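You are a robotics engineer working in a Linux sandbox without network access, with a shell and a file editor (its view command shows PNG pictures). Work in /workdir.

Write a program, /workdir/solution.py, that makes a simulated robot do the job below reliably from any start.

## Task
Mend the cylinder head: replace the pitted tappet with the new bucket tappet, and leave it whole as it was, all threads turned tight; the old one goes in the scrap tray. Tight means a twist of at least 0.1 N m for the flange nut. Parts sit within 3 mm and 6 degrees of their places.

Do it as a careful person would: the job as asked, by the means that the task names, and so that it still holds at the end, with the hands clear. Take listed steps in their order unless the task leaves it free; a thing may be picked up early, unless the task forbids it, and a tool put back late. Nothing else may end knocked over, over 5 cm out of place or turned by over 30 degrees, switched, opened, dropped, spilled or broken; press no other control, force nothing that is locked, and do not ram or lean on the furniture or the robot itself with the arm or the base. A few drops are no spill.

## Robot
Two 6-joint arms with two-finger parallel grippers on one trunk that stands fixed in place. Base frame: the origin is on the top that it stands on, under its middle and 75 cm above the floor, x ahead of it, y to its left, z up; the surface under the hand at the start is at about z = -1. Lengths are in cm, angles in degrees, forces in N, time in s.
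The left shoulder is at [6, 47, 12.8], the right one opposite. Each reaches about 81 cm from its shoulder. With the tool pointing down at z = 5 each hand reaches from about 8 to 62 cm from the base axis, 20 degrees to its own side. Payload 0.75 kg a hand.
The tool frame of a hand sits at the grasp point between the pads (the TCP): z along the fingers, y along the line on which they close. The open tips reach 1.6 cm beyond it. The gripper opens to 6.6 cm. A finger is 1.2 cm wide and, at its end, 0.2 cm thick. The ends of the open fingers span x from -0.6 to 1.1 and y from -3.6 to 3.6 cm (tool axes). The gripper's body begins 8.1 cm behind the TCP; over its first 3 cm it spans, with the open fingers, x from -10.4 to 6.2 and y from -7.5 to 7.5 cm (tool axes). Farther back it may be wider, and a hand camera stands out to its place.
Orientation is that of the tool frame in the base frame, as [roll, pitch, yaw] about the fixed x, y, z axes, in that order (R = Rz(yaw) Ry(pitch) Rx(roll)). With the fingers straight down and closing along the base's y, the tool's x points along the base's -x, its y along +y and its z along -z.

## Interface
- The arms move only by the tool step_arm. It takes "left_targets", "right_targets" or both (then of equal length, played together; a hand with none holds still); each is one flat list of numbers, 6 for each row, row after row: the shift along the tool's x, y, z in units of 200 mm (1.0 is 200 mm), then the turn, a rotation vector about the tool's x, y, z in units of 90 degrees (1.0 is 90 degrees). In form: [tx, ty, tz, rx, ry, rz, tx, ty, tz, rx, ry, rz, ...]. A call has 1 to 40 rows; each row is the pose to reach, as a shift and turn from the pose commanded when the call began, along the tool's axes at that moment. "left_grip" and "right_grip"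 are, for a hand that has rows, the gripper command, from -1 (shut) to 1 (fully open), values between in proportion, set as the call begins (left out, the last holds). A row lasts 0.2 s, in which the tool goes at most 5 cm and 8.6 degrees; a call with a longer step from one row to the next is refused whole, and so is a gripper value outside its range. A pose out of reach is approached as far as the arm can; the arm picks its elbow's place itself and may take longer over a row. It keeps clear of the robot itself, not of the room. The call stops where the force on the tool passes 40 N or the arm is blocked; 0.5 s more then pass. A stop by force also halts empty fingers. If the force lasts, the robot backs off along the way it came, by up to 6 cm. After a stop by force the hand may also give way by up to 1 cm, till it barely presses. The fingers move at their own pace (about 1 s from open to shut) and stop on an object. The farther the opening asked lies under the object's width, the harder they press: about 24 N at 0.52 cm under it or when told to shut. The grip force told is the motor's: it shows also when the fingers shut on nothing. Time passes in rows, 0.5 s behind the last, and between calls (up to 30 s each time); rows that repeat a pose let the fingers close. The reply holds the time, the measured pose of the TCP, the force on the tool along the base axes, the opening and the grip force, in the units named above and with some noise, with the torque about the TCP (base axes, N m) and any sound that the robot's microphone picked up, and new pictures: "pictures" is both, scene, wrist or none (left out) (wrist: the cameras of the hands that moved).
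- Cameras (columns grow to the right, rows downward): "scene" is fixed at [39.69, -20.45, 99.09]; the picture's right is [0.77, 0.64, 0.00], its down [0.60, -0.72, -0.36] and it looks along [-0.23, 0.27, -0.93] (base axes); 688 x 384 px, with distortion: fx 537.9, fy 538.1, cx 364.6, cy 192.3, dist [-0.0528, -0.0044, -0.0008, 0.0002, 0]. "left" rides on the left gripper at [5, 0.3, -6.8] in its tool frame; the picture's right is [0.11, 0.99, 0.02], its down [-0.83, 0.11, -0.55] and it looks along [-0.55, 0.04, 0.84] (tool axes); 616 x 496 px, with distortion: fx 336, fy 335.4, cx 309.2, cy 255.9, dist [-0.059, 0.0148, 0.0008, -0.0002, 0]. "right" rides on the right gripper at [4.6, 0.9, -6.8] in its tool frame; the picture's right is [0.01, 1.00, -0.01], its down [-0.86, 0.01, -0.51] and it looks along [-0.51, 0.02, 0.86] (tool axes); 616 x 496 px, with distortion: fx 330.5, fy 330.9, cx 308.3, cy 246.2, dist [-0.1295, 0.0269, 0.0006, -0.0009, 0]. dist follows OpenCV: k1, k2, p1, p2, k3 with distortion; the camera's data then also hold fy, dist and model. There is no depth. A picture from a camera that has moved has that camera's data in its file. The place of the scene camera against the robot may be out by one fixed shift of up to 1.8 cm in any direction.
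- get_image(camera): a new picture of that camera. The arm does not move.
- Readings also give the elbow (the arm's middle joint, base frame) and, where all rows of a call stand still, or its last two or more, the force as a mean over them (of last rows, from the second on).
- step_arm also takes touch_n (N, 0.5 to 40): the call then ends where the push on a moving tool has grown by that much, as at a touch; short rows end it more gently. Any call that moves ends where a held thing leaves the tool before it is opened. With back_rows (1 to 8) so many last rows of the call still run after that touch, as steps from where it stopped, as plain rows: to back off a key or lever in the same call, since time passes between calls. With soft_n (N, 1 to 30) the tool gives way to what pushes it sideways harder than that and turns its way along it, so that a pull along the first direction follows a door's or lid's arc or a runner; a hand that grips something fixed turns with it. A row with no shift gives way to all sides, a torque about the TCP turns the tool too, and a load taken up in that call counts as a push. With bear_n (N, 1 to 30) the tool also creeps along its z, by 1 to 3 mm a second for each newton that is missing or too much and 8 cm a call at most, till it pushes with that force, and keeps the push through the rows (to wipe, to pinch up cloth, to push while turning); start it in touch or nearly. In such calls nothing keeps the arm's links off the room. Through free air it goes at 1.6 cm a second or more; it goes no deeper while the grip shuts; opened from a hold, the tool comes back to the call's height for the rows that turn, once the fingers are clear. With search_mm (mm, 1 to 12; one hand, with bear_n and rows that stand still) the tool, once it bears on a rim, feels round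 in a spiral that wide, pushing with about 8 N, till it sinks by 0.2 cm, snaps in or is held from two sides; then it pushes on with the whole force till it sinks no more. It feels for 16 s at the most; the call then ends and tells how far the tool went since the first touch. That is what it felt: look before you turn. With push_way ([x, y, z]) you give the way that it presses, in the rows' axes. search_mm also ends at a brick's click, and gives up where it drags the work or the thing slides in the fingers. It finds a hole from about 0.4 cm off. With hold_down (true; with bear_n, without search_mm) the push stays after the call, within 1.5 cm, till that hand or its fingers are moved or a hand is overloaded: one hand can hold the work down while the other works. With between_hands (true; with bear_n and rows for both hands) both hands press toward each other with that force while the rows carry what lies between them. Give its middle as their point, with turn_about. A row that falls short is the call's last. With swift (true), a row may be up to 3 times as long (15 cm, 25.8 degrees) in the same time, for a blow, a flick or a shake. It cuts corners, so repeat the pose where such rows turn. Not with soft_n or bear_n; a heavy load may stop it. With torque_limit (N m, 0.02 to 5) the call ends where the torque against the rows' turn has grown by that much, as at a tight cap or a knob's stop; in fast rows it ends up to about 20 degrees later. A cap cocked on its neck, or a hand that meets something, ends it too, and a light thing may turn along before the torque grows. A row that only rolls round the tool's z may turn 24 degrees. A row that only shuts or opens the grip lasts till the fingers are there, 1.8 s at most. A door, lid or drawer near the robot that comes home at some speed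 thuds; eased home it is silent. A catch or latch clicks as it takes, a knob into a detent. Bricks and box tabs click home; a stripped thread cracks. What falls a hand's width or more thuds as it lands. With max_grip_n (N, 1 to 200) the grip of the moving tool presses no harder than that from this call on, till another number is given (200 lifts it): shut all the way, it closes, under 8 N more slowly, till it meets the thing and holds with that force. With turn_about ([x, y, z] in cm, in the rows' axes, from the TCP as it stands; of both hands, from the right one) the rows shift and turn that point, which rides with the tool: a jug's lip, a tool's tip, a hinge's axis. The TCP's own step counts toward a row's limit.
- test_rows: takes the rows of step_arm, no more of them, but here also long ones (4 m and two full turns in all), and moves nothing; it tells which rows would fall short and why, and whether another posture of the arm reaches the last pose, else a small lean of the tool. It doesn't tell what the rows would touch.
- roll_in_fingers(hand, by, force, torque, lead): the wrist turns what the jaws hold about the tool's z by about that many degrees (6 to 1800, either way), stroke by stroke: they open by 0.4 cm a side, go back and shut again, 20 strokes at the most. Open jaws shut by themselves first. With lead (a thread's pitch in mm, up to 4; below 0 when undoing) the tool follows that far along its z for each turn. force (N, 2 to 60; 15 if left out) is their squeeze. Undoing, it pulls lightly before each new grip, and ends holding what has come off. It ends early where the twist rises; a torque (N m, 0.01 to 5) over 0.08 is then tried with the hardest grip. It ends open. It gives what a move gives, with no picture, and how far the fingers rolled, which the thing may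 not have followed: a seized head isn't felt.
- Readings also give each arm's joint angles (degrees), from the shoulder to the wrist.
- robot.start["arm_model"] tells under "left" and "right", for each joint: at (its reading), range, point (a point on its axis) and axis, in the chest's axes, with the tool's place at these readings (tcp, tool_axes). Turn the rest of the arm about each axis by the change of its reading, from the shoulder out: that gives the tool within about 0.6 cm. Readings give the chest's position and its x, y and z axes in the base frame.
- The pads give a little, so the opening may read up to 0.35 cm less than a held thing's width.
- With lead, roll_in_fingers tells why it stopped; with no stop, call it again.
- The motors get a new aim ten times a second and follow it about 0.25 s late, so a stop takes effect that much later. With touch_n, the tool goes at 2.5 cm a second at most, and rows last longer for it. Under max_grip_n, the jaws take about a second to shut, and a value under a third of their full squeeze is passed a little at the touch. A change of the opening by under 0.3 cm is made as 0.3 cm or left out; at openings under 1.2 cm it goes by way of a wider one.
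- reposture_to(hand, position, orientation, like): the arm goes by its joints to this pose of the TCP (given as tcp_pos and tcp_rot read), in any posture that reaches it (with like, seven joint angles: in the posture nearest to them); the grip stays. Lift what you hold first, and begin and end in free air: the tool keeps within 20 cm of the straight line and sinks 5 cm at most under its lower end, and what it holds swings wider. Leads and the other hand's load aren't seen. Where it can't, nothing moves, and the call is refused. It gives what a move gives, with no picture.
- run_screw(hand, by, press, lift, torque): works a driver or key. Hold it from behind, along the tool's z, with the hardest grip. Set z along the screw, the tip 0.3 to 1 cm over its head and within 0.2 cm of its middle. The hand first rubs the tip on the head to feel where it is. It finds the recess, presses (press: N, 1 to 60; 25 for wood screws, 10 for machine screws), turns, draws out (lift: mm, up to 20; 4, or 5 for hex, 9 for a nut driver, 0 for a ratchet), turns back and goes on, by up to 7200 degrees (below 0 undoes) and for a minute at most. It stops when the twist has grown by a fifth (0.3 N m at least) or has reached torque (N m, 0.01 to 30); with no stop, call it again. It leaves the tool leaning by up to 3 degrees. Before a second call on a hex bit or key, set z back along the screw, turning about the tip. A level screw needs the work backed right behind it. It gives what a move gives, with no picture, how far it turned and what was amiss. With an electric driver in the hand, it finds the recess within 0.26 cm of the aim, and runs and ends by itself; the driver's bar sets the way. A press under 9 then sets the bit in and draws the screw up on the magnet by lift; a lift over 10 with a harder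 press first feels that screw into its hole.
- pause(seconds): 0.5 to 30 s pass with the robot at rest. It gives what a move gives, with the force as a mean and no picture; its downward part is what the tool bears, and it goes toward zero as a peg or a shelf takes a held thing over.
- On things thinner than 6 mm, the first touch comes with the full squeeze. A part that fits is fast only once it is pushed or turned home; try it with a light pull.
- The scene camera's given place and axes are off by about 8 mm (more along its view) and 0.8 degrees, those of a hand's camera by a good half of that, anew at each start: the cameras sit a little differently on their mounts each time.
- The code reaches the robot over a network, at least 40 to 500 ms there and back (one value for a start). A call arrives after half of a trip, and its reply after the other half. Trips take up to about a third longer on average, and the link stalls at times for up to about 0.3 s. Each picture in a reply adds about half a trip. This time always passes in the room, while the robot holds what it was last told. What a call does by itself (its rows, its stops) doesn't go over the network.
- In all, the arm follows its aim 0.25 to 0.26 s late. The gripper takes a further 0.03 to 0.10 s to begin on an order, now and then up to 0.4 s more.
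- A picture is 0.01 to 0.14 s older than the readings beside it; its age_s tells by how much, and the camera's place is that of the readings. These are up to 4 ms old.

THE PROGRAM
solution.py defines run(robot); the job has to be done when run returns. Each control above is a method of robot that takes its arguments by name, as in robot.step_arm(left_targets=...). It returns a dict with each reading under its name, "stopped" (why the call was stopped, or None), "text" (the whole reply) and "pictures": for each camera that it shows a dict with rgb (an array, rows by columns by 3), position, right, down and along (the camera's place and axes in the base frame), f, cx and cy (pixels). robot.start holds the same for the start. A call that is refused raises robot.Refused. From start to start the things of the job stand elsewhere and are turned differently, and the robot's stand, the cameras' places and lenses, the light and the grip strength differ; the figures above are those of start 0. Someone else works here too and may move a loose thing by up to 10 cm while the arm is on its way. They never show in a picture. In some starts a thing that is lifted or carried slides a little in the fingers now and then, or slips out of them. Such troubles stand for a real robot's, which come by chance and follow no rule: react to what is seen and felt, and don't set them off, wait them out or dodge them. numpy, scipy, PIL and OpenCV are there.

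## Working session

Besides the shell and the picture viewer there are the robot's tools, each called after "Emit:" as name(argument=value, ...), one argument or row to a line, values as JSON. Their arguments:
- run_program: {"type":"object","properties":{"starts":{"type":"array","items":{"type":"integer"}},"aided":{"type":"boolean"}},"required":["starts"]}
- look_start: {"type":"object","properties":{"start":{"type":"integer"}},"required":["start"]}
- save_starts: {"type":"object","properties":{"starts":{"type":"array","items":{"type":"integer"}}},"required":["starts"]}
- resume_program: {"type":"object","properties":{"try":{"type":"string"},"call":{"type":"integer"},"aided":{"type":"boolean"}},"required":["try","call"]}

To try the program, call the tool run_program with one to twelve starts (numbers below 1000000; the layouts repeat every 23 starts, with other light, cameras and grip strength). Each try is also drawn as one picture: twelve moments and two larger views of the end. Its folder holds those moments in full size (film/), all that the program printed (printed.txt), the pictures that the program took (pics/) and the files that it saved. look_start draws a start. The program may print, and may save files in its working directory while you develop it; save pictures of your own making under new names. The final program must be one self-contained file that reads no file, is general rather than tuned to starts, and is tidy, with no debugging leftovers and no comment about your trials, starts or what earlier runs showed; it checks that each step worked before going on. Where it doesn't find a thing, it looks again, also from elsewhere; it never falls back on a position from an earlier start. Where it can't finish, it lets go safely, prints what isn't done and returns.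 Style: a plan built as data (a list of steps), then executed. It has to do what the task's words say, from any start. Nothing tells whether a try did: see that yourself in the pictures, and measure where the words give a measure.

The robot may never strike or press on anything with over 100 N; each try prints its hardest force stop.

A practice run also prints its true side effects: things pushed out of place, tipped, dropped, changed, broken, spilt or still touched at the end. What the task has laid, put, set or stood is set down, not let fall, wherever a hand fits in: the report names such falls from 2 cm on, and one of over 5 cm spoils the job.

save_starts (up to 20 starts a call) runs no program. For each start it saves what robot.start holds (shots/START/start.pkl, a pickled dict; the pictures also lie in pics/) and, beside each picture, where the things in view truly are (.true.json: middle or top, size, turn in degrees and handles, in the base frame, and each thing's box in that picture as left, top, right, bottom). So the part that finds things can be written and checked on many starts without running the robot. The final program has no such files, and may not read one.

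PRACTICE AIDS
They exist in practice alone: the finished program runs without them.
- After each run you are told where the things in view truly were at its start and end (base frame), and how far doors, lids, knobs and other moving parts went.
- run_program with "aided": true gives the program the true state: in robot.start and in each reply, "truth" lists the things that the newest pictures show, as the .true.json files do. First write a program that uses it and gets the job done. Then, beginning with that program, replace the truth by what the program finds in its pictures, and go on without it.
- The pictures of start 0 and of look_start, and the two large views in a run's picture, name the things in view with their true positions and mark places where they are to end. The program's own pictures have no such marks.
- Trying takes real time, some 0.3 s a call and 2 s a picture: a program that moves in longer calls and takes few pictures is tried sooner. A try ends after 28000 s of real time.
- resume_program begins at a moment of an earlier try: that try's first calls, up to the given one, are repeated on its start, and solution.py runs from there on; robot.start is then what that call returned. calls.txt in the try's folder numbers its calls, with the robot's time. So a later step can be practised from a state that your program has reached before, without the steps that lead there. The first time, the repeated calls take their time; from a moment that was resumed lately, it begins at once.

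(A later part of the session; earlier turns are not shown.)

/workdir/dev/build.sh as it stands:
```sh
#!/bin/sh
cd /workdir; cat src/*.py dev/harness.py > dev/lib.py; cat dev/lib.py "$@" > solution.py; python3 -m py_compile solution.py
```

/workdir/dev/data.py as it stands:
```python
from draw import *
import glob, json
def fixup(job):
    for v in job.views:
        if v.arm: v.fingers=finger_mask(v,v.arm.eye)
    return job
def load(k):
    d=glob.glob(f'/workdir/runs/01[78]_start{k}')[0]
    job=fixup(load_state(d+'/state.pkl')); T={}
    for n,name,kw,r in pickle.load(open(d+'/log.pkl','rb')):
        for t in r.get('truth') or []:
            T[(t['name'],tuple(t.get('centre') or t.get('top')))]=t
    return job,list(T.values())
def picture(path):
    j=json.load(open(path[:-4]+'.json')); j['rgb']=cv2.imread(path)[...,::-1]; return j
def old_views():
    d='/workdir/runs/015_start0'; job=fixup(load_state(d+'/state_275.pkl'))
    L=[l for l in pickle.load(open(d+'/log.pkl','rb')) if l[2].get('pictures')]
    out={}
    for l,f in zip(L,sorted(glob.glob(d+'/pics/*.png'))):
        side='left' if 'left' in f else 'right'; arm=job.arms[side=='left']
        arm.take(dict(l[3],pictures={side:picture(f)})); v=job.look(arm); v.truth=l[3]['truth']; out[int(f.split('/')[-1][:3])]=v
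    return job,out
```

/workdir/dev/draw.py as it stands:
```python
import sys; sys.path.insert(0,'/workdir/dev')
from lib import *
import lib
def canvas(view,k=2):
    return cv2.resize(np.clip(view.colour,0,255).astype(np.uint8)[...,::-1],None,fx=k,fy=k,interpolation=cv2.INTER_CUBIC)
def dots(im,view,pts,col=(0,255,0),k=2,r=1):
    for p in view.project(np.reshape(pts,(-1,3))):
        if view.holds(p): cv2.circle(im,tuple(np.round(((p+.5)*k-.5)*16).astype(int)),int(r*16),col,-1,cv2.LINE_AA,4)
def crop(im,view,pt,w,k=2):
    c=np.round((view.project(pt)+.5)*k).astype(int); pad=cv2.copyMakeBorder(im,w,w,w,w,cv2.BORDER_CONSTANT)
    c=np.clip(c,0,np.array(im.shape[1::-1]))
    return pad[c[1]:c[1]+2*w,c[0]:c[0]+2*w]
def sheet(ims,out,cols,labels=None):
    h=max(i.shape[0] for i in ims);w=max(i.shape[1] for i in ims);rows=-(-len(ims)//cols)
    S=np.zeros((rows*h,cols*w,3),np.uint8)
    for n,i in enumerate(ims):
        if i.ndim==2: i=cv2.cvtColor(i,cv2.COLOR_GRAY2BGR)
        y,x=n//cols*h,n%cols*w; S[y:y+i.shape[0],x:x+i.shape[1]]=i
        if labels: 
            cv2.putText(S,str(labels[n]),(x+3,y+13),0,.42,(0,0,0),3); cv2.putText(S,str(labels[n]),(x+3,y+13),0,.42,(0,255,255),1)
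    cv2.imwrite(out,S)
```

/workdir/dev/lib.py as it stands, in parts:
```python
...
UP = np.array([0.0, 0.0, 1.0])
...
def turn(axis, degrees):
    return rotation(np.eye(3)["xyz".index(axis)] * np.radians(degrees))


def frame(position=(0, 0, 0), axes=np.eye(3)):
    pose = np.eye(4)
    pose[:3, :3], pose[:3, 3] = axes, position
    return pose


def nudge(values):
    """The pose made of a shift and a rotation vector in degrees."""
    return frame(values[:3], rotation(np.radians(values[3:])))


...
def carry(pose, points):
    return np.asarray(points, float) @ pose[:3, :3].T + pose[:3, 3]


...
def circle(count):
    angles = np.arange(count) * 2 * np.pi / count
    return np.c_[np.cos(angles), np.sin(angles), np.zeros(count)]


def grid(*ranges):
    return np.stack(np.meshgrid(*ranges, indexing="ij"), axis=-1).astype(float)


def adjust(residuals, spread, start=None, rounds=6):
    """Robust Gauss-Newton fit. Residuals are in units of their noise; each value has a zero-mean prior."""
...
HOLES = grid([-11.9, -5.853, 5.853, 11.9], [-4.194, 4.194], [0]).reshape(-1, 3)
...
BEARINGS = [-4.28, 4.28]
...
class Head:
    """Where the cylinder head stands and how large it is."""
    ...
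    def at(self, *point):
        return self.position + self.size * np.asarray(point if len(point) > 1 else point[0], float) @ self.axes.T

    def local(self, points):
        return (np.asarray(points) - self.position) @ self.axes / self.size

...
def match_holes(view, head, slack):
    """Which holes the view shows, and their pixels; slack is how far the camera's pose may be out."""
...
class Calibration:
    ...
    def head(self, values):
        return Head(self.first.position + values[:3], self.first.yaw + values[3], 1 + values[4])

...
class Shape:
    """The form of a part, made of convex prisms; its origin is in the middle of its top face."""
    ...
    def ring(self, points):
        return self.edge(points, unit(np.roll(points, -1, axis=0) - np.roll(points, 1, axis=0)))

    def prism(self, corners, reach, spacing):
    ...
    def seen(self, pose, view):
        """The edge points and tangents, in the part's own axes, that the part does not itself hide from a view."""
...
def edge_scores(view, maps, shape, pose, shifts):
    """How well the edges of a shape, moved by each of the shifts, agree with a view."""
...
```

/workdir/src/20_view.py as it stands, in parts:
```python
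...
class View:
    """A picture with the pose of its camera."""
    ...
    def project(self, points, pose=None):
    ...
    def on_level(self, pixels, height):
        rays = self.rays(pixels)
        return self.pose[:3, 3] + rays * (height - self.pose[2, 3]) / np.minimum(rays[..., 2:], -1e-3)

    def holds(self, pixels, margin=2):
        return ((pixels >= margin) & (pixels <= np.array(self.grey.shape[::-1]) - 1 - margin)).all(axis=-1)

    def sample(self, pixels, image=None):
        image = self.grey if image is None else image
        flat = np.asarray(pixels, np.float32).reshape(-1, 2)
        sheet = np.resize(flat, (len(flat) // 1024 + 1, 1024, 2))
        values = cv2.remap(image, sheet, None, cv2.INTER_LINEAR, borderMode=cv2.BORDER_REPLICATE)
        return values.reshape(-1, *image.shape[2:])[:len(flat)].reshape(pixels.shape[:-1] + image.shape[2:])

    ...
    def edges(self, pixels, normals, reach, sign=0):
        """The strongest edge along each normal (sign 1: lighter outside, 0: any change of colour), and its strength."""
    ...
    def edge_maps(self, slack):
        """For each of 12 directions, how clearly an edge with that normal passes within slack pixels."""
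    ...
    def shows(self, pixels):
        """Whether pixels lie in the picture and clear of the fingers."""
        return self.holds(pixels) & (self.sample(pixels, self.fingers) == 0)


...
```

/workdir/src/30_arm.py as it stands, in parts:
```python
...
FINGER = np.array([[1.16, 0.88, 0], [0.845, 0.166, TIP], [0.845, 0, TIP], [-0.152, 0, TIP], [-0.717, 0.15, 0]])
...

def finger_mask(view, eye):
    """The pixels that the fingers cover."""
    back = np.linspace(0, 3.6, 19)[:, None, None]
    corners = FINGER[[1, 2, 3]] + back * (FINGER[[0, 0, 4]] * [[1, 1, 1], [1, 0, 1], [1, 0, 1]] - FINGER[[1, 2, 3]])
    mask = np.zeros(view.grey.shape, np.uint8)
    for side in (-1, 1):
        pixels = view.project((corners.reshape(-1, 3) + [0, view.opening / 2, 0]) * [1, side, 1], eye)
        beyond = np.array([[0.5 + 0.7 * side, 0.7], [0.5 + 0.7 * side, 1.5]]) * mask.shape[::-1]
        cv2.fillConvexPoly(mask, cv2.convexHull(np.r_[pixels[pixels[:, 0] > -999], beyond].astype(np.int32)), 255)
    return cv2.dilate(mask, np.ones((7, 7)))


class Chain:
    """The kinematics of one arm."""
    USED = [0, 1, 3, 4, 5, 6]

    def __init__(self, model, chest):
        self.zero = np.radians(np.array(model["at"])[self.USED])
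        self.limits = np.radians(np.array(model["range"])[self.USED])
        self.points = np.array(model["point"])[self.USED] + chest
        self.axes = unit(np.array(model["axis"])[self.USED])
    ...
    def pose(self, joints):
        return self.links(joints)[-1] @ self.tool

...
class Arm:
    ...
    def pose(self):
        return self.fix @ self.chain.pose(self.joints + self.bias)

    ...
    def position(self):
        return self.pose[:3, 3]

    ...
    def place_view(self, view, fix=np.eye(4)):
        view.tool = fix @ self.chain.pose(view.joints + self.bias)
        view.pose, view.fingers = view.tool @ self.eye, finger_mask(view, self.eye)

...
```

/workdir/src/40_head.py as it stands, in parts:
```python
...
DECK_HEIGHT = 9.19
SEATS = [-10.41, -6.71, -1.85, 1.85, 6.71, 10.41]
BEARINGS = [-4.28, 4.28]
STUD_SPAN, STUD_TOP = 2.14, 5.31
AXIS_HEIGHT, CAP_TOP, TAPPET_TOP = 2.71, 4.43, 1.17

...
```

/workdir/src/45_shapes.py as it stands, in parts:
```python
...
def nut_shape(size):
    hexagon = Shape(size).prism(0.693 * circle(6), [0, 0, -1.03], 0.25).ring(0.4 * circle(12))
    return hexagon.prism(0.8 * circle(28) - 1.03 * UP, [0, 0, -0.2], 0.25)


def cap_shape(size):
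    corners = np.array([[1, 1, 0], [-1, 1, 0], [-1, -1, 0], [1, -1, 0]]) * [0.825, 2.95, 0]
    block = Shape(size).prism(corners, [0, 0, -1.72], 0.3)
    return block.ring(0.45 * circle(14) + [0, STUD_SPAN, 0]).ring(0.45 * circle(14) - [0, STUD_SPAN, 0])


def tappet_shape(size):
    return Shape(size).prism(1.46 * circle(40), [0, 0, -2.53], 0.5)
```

View /workdir/view/a.png

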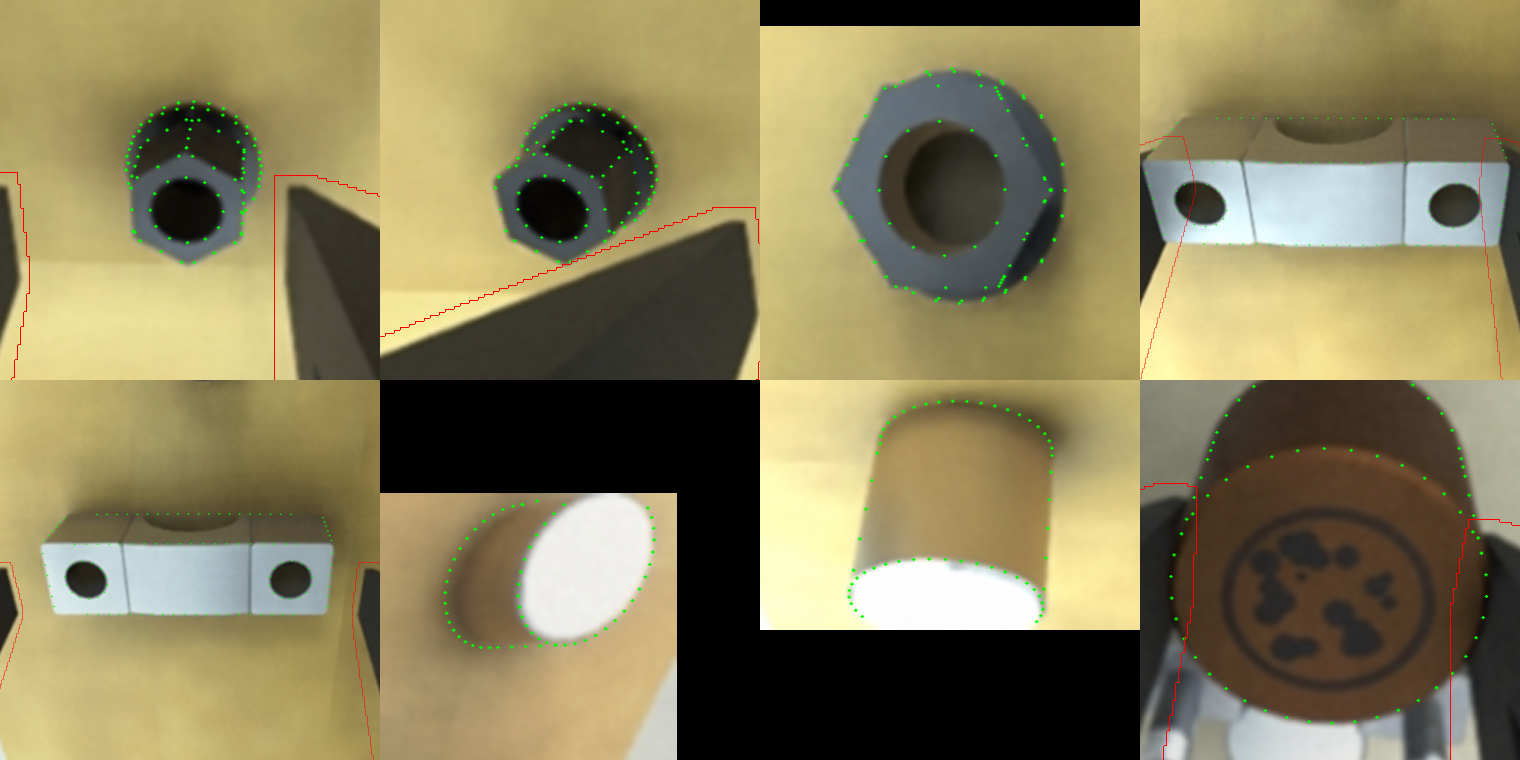

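```bash
cd /workdir && python3 - <<'E'
p='src/30_arm.py'; s=open(p).read()
old=s[s.index("def finger_mask"):s.index("class Chain")]
s=s.replace(old,'''def finger_mask(view, eye):
    """The pixels that the fingers cover."""
    back = np.linspace(0, 3.4, 18)[:, None]
    outline = np.r_[FINGER[1] + back[::-1] * (FINGER[0] - FINGER[1]), FINGER[2:3],
                    FINGER[3] + back * (FINGER[4] - FINGER[3])] + [0, view.opening / 2, 0]
    mask = np.zeros(view.grey.shape, np.uint8)
    for side in (-1, 1):
        pixels = view.project(outline * [1, side, 1], eye)
        pixels = pixels[pixels[:, 0] > -999]
        beyond = [pixels[-1] + [0, 900], pixels[0] + [900 * side, 900], pixels[0] + [900 * side, 0]]
        cv2.fillPoly(mask, [np.r_[pixels, beyond].astype(np.int32)], 255)
    return cv2.dilate(mask, np.ones((5, 5)))


''')
open(p,'w').write(s)
E
dev/build.sh; cat > /tmp/a.py <<'E'
import sys; sys.path.insert(0,'/workdir/dev')
from data import *
job,V=old_views(); s=job.head.size; h=job.head
def nut(d): return Shape(s).prism(d[0]*circle(6),[0,0,-d[1]+d[2]],.25).ring(d[4]*circle(12)).prism(d[3]*circle(28)-(d[1]-d[2])*UP,[0,0,-d[2]],.25)
def cap(d):
    c=np.array([[1,1,0],[-1,1,0],[-1,-1,0],[1,-1,0]])*[d[0],d[2],0]
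    return Shape(s).prism(c,[0,0,-d[1]],.3).ring(d[3]*circle(14)+[0,d[4],0]).ring(d[3]*circle(14)-[0,d[4],0])
def tap(d): return Shape(s).prism(d[0]*circle(40),[0,0,-d[1]],.5)
def run(make,d0,n,c,yaws):
    v=V[n]; d0=np.array(d0); sh=make(d0)
    if len(c)==2: c=v.on_level(np.array(c),h.bench+d0[1]*s+.05)
    M=v.edge_maps(3); S=grid(np.arange(-.8,.81,.1),np.arange(-.8,.81,.1),[0]).reshape(-1,3)
    best=max(((sc.max(),y,sc.argmax()) for y in yaws for sc in [edge_scores(v,M,sh,frame(c,turn('z',y)),S)]))
    p0=frame(c+S[best[2]],turn('z',best[1])); val=np.zeros(6+len(d0))
    def P(x): return frame(p0[:3,3]+x[:3],nudge(x[:6])[:3,:3]@p0[:3,:3])
    pts,tan=sh.seen(p0,v); idx=[np.nonzero((sh.points==q).all(1))[0][0] for q in pts]
    D=np.array([(make(d0+1e-5*e).points[idx]-pts)/1e-5 for e in np.eye(len(d0))])
    def W(x): return carry(P(x),pts+np.tensordot(x[6:],D,1))
    for reach in (4,2,1.5,1.5):
        px,nm=v.outline(W(val),tan@p0[:3,:3].T); e,st=v.edges(px,nm,reach); w=v.shows(px)*st/(st+8)/.4
        val=adjust(lambda x:((v.project(W(x))-e)*nm).sum(1)*w,[1,1,.001,.5,.5,10]+[.1]*len(d0),val)
    print(make.__name__,n,np.round(d0+val[6:],3).tolist(),h.local(P(val)[:3,3]),round(best[1]+val[5],1))
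N=[.73,1.23,.2,.82,.42]; Y=range(0,60,10)
run(nut,N,166,(275,224),Y);run(nut,N,166,(152,207),Y);run(nut,N,291,(266,50),Y)
run(nut,N,45,h.at(-4.28,-2.14,5.66),Y);run(nut,N,45,h.at(4.28,2.14,5.66),Y);run(nut,N,169,h.at(4.28,2.14,5.66),Y);run(nut,N,169,h.at(4.28,-2.14,5.66),Y)
C=[.825,1.72,2.95,.45,2.14]; Y=range(86,100,2)
run(cap,C,291,(260,258),Y); run(cap,C,293,np.array([29,-5,h.bench+1.75]),Y)
for n in(283,287): run(cap,C,n,h.at(-4.28,0,4.43),Y)
for n in(296,300): run(cap,C,n,h.at(4.28,0,4.43),Y)
for n in(318,319,321): run(tap,[1.46,2.53],n,h.at(1.85,0,1.17),[0]);run(tap,[1.46,2.53],n,h.at(-1.85,0,1.17),[0])
for n in(323,324): run(tap,[1.46,2.53],n,h.at(1.85,0,1.17)+V[n].tool[:3,3]-V[321].tool[:3,3],[0])
ims=[]
for n in (45,98,291,312,317,324):
    im=canvas(V[n],1); cv2.drawContours(im,cv2.findContours(V[n].fingers,0,1)[0],-1,(0,0,255),1); ims.append(cv2.resize(im,None,fx=.7,fy=.7,interpolation=3))
sheet(ims,'/workdir/view/a.png',3)
E
cd /tmp && python3 a.py
```

```text
nut 166 [0.739, 1.218, 0.03, 0.847, 0.414] [-13.62 -16.43  -7.91] 2.1
nut 166 [0.738, 1.243, 0.02, 0.845, 0.413] [-17.95 -16.03  -7.91] 2.1
nut 291 [0.824, 1.149, 0.075, 0.833, 0.421] [ -5.67 -16.19  -7.91] 1.5
nut 45 [0.746, 1.248, 0.046, 0.844, 0.424] [-4.31 -2.22  5.66] 49.3
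nut 45 [0.733, 1.219, 0.012, 0.846, 0.417] [4.26 2.15 5.66] 1.5
nut 169 [0.75, 1.168, 0.114, 0.826, 0.414] [4.29 2.16 5.66] 2.2
nut 169 [0.731, 1.178, 0.03, 0.851, 0.409] [ 4.28 -2.13  5.66] 2.0
cap 291 [0.832, 1.821, 2.961, 0.437, 2.164] [ -1.05 -16.48  -7.42] 92.2
cap 293 [0.825, 1.786, 3.0, 0.435, 2.162] [ -1.05 -16.47  -7.42] 92.4
cap 283 [0.814, 1.874, 2.948, 0.424, 2.125] [-4.32  0.01  4.43] 92.3
cap 287 [0.817, 1.795, 2.923, 0.399, 2.157] [-4.32  0.04  4.43] 92.5
cap 296 [0.811, 1.763, 2.949, 0.436, 2.129] [4.23 0.   4.43] 92.3
cap 300 [0.817, 1.737, 2.907, 0.39, 2.079] [4.22 0.05 4.43] 92.2
tap 318 [1.498, 2.49] [2.01 0.01 1.17] 19.9
tap 318 [1.417, 2.69] [-1.7   0.01  1.17] -1.2
tap 319 [1.543, 2.513] [1.91 0.01 1.17] -17.3
tap 319 [1.432, 2.388] [-1.7  -0.    1.17] 4.5
tap 321 [1.438, 2.535] [ 1.97 -0.02  1.17] 5.1
tap 321 [1.435, 2.585] [-1.67  0.    1.17] -1.8
tap 323 [1.432, 2.512] [ 2.12 -0.05  3.5 ] 1.8
tap 324 [1.423, 2.295] [1.98 0.   9.43] 0.4
```

View /workdir/view/a.png

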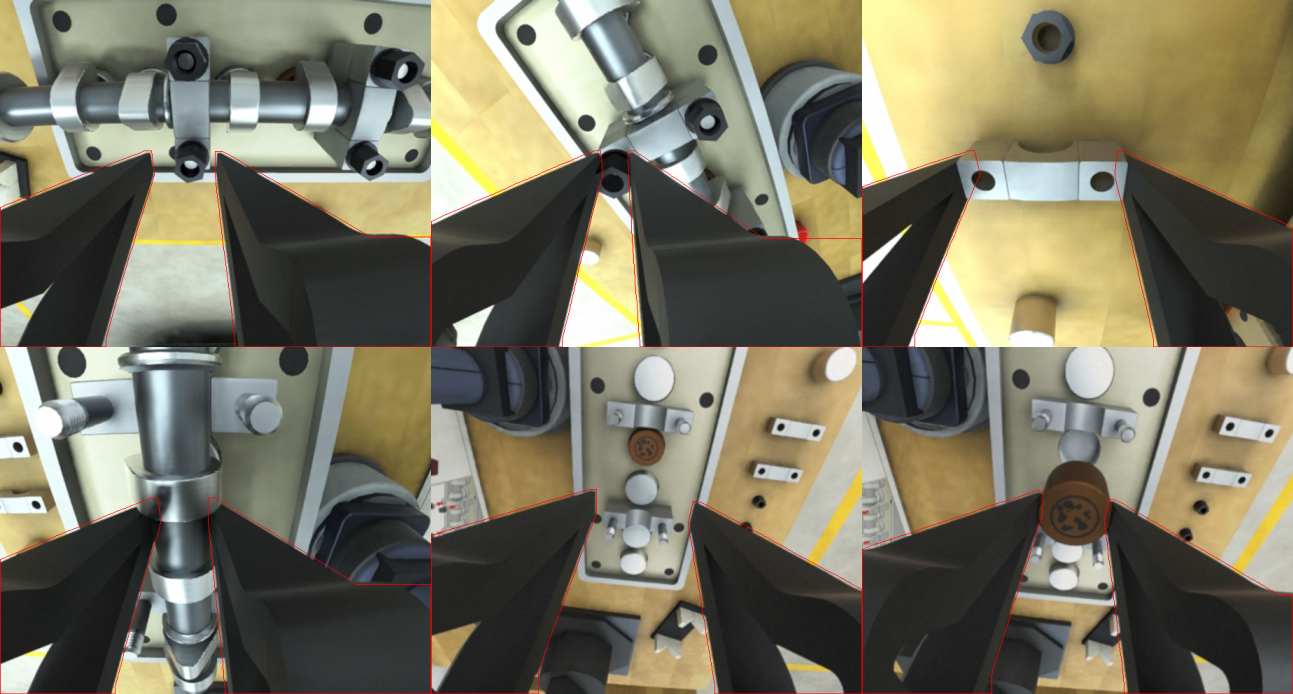

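```bash
cd /workdir && cat > /tmp/a.py <<'E'
import sys; sys.path.insert(0,'/workdir/dev')
from data import *
def nut(d): return Shape(s).prism(d[0]*circle(6),[0,0,-d[1]+.15],.25).ring(d[3]*circle(12)).prism(d[2]*circle(28)-(d[1]-.15)*UP,[0,0,-.15],.25)
def cap(d):
    c=np.array([[1,1,0],[-1,1,0],[-1,-1,0],[1,-1,0]])*[d[0],d[2],0]
    return Shape(s).prism(c,[0,0,-d[1]],.3)
def tap(d): return Shape(s).ring(d[0]*circle(40))
def pnp(v):
    v.arm.place_view(v); seen,px=match_holes(v,h,.8)
    if len(seen)<2: return 0
    P=h.at(HOLES[seen]); x=adjust(lambda x:(v.project(P,v.tool@nudge(x)@v.arm.eye)-px).ravel()/.15,[.2]*3+[.5]*3); v.pose=v.tool@nudge(x)@v.arm.eye; return len(seen)
def run(make,d0,views,c):
    d0=np.array(d0); sh=make(d0); p0=frame(h.at(c),h.axes); val=np.zeros(6+len(d0))
    def P(x): return frame(p0[:3,3]+x[:3],nudge(x[:6])[:3,:3]@p0[:3,:3])
    DD=np.array([(make(d0+1e-5*e).points-sh.points)/1e-5 for e in np.eye(len(d0))])
    I=[[np.nonzero((sh.points==q).all(1))[0][0] for q in sh.seen(p0,v)[0]] for v in views]
    def W(x): return carry(P(x),sh.points+np.tensordot(x[6:],DD,1))
    for reach in (4,3,2,1.5):
        O=[]
        for v,i in zip(views,I):
            px,nm=v.outline(W(val)[i],sh.tangents[i]@p0[:3,:3].T); e,st=v.edges(px,nm,reach); O.append((v,i,e,nm,v.shows(px)*st/(st+15)/.4))
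        def res(x):
            w_=W(x); return np.concatenate([((v.project(w_[i])-e)*nm).sum(1)*w for v,i,e,nm,w in O])
        val=adjust(res,[1,1,1,.01,.01,10]+[.1]*len(d0),val,2)
    return np.r_[h.local(P(val)[:3,3])*np.sign(np.array(c)+1e-9),val[5],d0+val[6:]]
np.set_printoptions(precision=3)
job,V=old_views(); s=job.head.size; h=job.head
vs=[V[n] for n in (317,318,319,321,322,323)]; print([pnp(v) for v in vs])
for x in (6.71,1.85,-1.85): print(x,run(tap,[1.45],vs[:4] if x==1.85 else vs,[x,0,1.05]))
N=[];C=[]
for k in range(0,23,2):
    job,T=load(k); h=job.head; s=h.size
    vs=[v for v in job.views if v.pose[2,3]<31 and pnp(v)>=4]
    for b in BEARINGS:
        C.append(run(cap,[.825,1.72,2.95],vs,[b,0,4.38]))
        for y in (-2.14,2.14): N.append(run(nut,[.74,1.23,.84,.41],vs,[b,y,5.6]))
for A in(C,N): print(np.percentile(A,[20,50,80],axis=0))
E
cd /tmp && python3 a.py
```

```text
[5, 3, 2, 2, 2, 2]
6.71 [ 6.732 -0.01   1.052  0.014  1.384]
1.85 [ 1.926 -0.002  1.043 -0.131  1.484]
-1.85 [ 1.766 -0.003  1.092 -0.088  1.446]
[[ 4.285 -0.008  4.401 -0.097  0.811  1.623  2.954]
 [ 4.29   0.001  4.409  0.003  0.816  1.755  2.962]
 [ 4.295  0.006  4.421  0.175  0.822  1.864  2.97 ]]
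[[ 4.288  2.137  5.26  -1.559  0.843  0.906  0.82   0.282]
 [ 4.292  2.143  5.31   0.63   0.859  0.953  0.826  0.293]
 [ 4.295  2.147  5.61   4.59   0.871  1.189  0.83   0.344]]
```

```bash
cd /workdir && python3 - <<'E'
p='src/40_head.py'; s=open(p).read()
s=s.replace("BEARINGS = [-4.28, 4.28]","BEARINGS = [-4.29, 4.29]").replace("AXIS_HEIGHT, CAP_TOP, TAPPET_TOP = 2.71, 4.43, 1.17","TAPPET_TOP, AXIS_HEIGHT, CAP_TOP, NUT_TOP = 1.06, 2.68, 4.41, 5.63")
open(p,'w').write(s)
p='src/45_shapes.py'; s=open(p).read()
s=s.replace("prism(0.693 * circle(6), [0, 0, -1.03], 0.25).ring(0.4 * circle(12))","prism(0.74 * circle(6), [0, 0, -1.08], 0.25).ring(0.415 * circle(12))").replace("prism(0.8 * circle(28) - 1.03 * UP, [0, 0, -0.2], 0.25)","prism(0.835 * circle(28) - 1.08 * UP, [0, 0, -0.14], 0.25)")
s=s.replace("[0.825, 2.95, 0]","[0.816, 2.96, 0]").replace("0.45 * circle(14)","0.43 * circle(14)").replace("-1.72]","-1.73]").replace("1.46 * circle","1.45 * circle")
open(p,'w').write(s)
E
cat > src/50_bench.py <<'E'
# ---------------------------------------------------------------------------------------------------- the bench

def tint(colour):
    """Hue and saturation as the angle and size of a complex number."""
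    return colour @ np.exp(2j * np.pi * np.arange(3) / 3).astype(np.complex64) / (colour.max(axis=-1) + 10)


def bench_tint(views, head):
    """The commonest clear colour that a camera shows around the head."""
    around = head.at(grid(np.arange(-26, 26.1, 0.5), np.arange(-18, 18.1, 0.5), [-DECK_HEIGHT]).reshape(-1, 3))
    tints = []
    for view in views:
        pixels = view.project(around)
        on_head = (np.abs(head.local(view.on_level(pixels, head.position[2])))[:, :2] < [14.5, 6.5]).all(axis=1)
        tints.append(tint(view.sample(pixels[view.shows(pixels) & ~on_head], view.colour)))
    tints = np.concatenate(tints)
    tints = tints[(np.abs(tints) > 0.2) & (tints.imag > 0)]
    tints = tints[::len(tints) // 1500 + 1]
    near = np.abs(tints[:, None] - tints) < 0.07
    return tints[near[near.sum(axis=1).argmax()]].mean()


def bare_bench(view, wood):
    """The pixels that have the bench's colour."""
    ratio = tint(cv2.GaussianBlur(view.colour, (0, 0), 1.0)) / wood
    return (np.abs(np.angle(ratio)) < 0.2) & (np.abs(ratio) > 0.68) & (np.abs(ratio) < 1.4) & (view.grey > 30)


E
dev/build.sh; cat > /tmp/a.py <<'E'
import sys; sys.path.insert(0,'/workdir/dev')
from data import *
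ims=[];lab=[]
for k in range(23):
    job,T=load(k); h=job.head; out=[]
    tray=[t for t in T if t['name']=='red scrap tray'][0]
    sv=View(pickle.load(open(f'/workdir/shots/{k}/start.pkl','rb'))['pictures']['scene'])
    for n,vs in enumerate([[v for v in job.views if v.arm is a] for a in job.arms]+[[sv]]):
        w=bench_tint(vs,h); tt=[tint(v.sample(p[None],v.colour))[0] for v in vs for p in [v.project(tray['centre'])] if v.shows(p[None])[0]]
        tt=max(tt,key=lambda t:t.real,default=0)
        out.append(f'{np.degrees(np.angle(w)):3.0f}/{abs(w):.2f} tray {np.degrees(np.angle(tt)):3.0f}/{abs(tt):.2f} |')
        if n==k%3:
            v=vs[min(len(vs)-1,k%4)]; im=canvas(v,1); m=bare_bench(v,w); im[m]=im[m]*[.6,1,.6]+[0,0,0]; ims.append(cv2.resize(im,(308,248),interpolation=3)); lab.append(k)
    print(k,*out)
sheet(ims,'/workdir/view/a.png',6,lab)
E
cd /tmp && python3 a.py
```

```text
0  48/0.37 tray   2/0.69 |  40/0.36 tray  -4/0.68 |  43/0.33 tray  -3/0.68 |
1  24/0.29 tray   8/0.64 |  19/0.21 tray   4/0.49 |   7/0.29 tray   6/0.65 |
2  27/0.37 tray   3/0.70 |  23/0.37 tray  -1/0.69 |  21/0.37 tray   1/0.73 |
3  44/0.44 tray   6/0.68 |  35/0.38 tray  30/0.25 |  32/0.48 tray   6/0.75 |
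4  37/0.39 tray   4/0.64 |  44/0.41 tray  58/0.09 |  37/0.44 tray   6/0.70 |
5  27/0.26 tray   4/0.62 |  30/0.26 tray   3/0.54 |  28/0.25 tray -11/0.10 |
6  20/0.40 tray  -5/0.68 |  25/0.38 tray  -2/0.64 |  26/0.38 tray  -0/0.76 |
7  45/0.24 tray   9/0.62 |  55/0.26 tray  12/0.69 |  44/0.39 tray  61/0.07 |
8  14/0.26 tray  -6/0.54 |  24/0.24 tray  -2/0.54 |   9/0.25 tray  -9/0.61 |
9  41/0.43 tray   8/0.77 |  35/0.38 tray   6/0.67 |  34/0.36 tray   6/0.67 |
10  26/0.30 tray  -8/0.68 |  34/0.36 tray  55/0.06 |  31/0.30 tray  -3/0.65 |
11  47/0.37 tray   8/0.65 |  44/0.26 tray   3/0.63 |  32/0.38 tray   0/0.70 |
12  30/0.23 tray   1/0.60 |  21/0.26 tray   2/0.77 |  38/0.28 tray   3/0.72 |
13  46/0.52 tray  -4/0.71 |  46/0.46 tray  -8/0.72 |  46/0.50 tray  -6/0.71 |
14  22/0.22 tray   3/0.61 |  27/0.28 tray  29/0.01 |   4/0.60 tray   3/0.62 |
15  46/0.33 tray   1/0.73 |  50/0.28 tray  -3/0.68 |  50/0.26 tray  -2/0.65 |
16  44/0.49 tray  -6/0.76 |  41/0.45 tray  52/0.01 |  34/0.45 tray  -8/0.70 |
17  32/0.38 tray  -4/0.70 |  32/0.41 tray  -3/0.71 |  36/0.43 tray  -1/0.75 |
18  19/0.33 tray   4/0.61 |  27/0.44 tray   7/0.73 |  34/0.34 tray   7/0.62 |
19  24/0.33 tray  -6/0.75 |  32/0.32 tray  -6/0.72 |  25/0.30 tray  -6/0.69 |
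20  35/0.26 tray   6/0.68 |  40/0.30 tray  57/0.05 |  37/0.31 tray  12/0.76 |
21  23/0.40 tray  -4/0.71 |  27/0.40 tray   1/0.68 |  23/0.39 tray   1/0.72 |
22  24/0.33 tray   1/0.69 |  20/0.35 tray  -6/0.67 |  25/0.29 tray  -3/0.63 |
```

View /workdir/view/a.png

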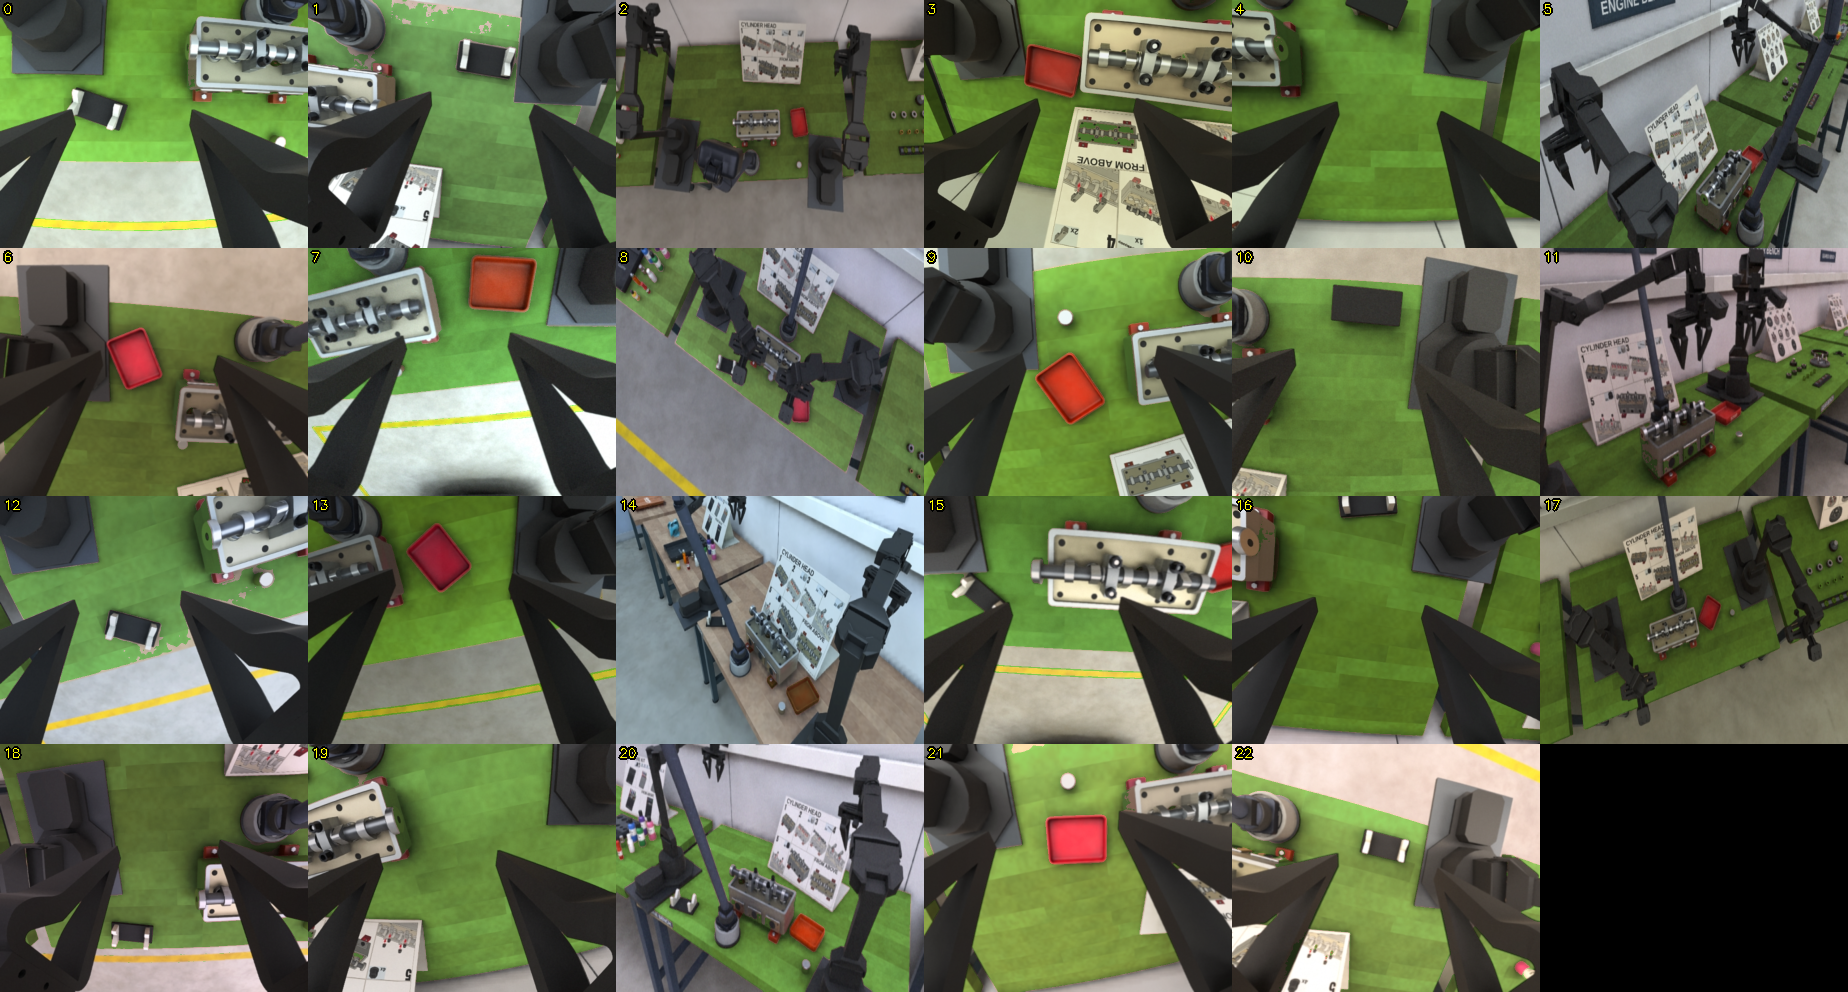

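```bash
cd /workdir && cat > /tmp/a.py <<'E'
import sys; sys.path.insert(0,'/workdir/dev')
from data import *
def box(x,y,z):
    P=grid(x,y,z).reshape(-1,3); out=[]
    for a,b in combinations(P,2):
        if (a!=b).sum()==1: out.append(np.linspace(a,b,12))
    return np.vstack(out)
ims=[]
for k in (5,8,11,14,17,20,2,0):
    st=pickle.load(open(f'/workdir/shots/{k}/start.pkl','rb')); v=View(st['pictures']['scene'])
    v.colour=255*(v.colour/255)**.55
    im=canvas(v,3)
    for side in('left','right'):
        T=frame(st[side+'_tcp_pos'],Rotation.from_euler('xyz',st[side+'_tcp_rot'],True).as_matrix())
        dots(im,v,carry(T,box([-3.5,3.5],[-7.5,7.5],[-8.1,-11])),(0,255,0),3)
        dots(im,v,carry(T,box([-10.4,-3.5],[-3,3],[-8.1,-15])),(0,255,255),3)
        dots(im,v,carry(T,box([3,6.2],[-2.5,2.5],[-6.5,-11])),(0,0,255),3)
        if side==('left' if k in(5,11,0,8) else 'right'): c=T[:3,3]+9*UP
    ims.append(crop(im,v,c,200,3))
for k in (5,11,14,20):
    st=pickle.load(open(f'/workdir/shots/{k}/start.pkl','rb')); v=View(st['pictures']['scene']); v.colour=255*(v.colour/255)**.55; im=canvas(v,2)
    for z,r in ((0,5),(5,5),(10,3),(20,3),(30,3),(40,3)): dots(im,v,r*circle(16)+z*UP)
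    ims.append(crop(im,v,np.array([0,0,20.]),200,2))
sheet(ims,'/workdir/view/a.png',4)
E
cd /tmp && python3 a.py
```

```text
(no output)
```

View /workdir/view/a.png

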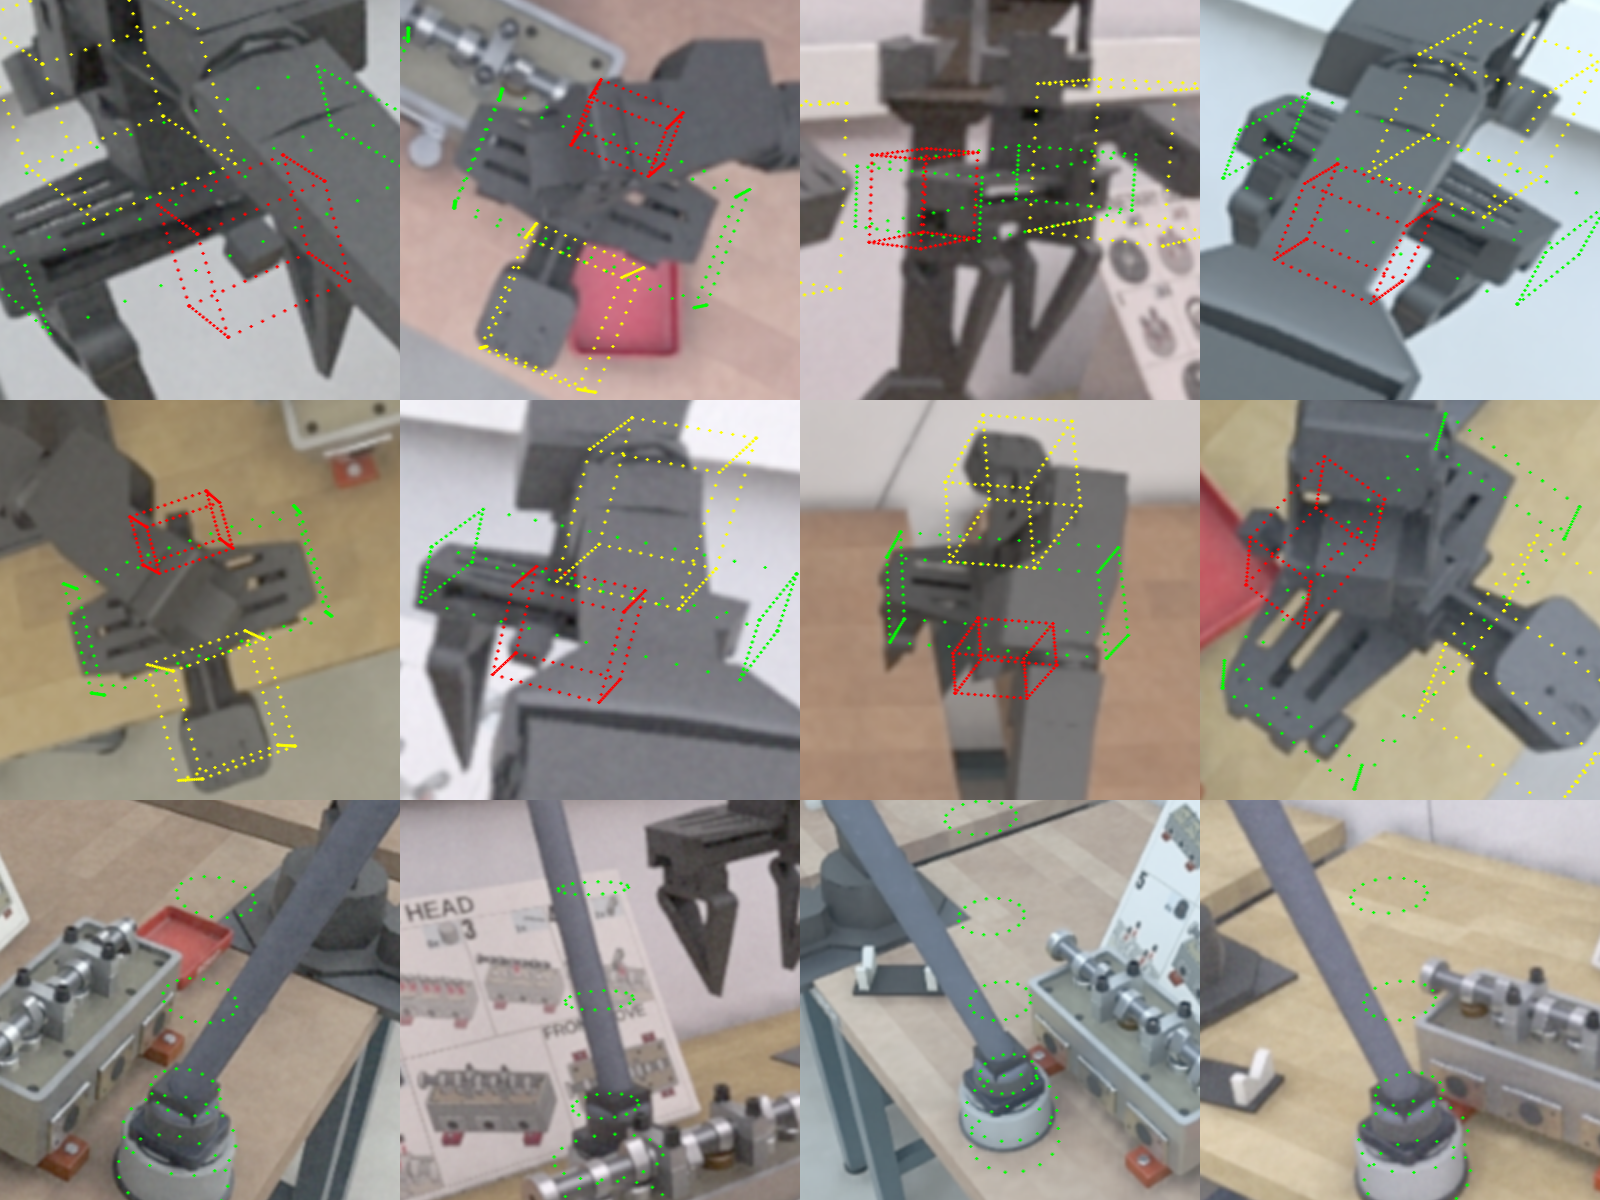

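```bash
cd /workdir && cat > /tmp/a.py <<'E'
import sys; sys.path.insert(0,'/workdir/dev')
from data import *
ims=[]
def rect(v,h,z=AXIS_HEIGHT,k=45):
    G=grid(np.arange(-17,14,1/k),np.arange(-2.6,2.6,1/k),[z])[:,:,0].transpose(1,0,2)
    p=v.project(h.at(G)); im=(v.sample(p,v.colour)*v.holds(p)[...,None]).astype(np.uint8)[...,::-1].copy()
    for x in range(-17,14): cv2.line(im,((x+17)*k,0),((x+17)*k,10),(0,0,255)); cv2.putText(im,str(x),((x+17)*k-6,22),0,.35,(0,0,255))
    c=h.local(v.pose[:3,3]); cv2.putText(im,str(c.round(1)),(5,225),0,.5,(0,0,255))
    return im
for k in (0,1,8):
    job,T=load(k); h=job.head
    if k==1: h=Head(h.position,h.yaw-180,h.size)
    vs=[v for v in job.views if v.pose[2,3]<31]
    for i in (0,5) if k!=8 else (6,11): ims.append(rect(vs[i],h))
sheet(ims,'/workdir/view/a.png',1)
E
cd /tmp && python3 a.py
```

```text
(no output)
```

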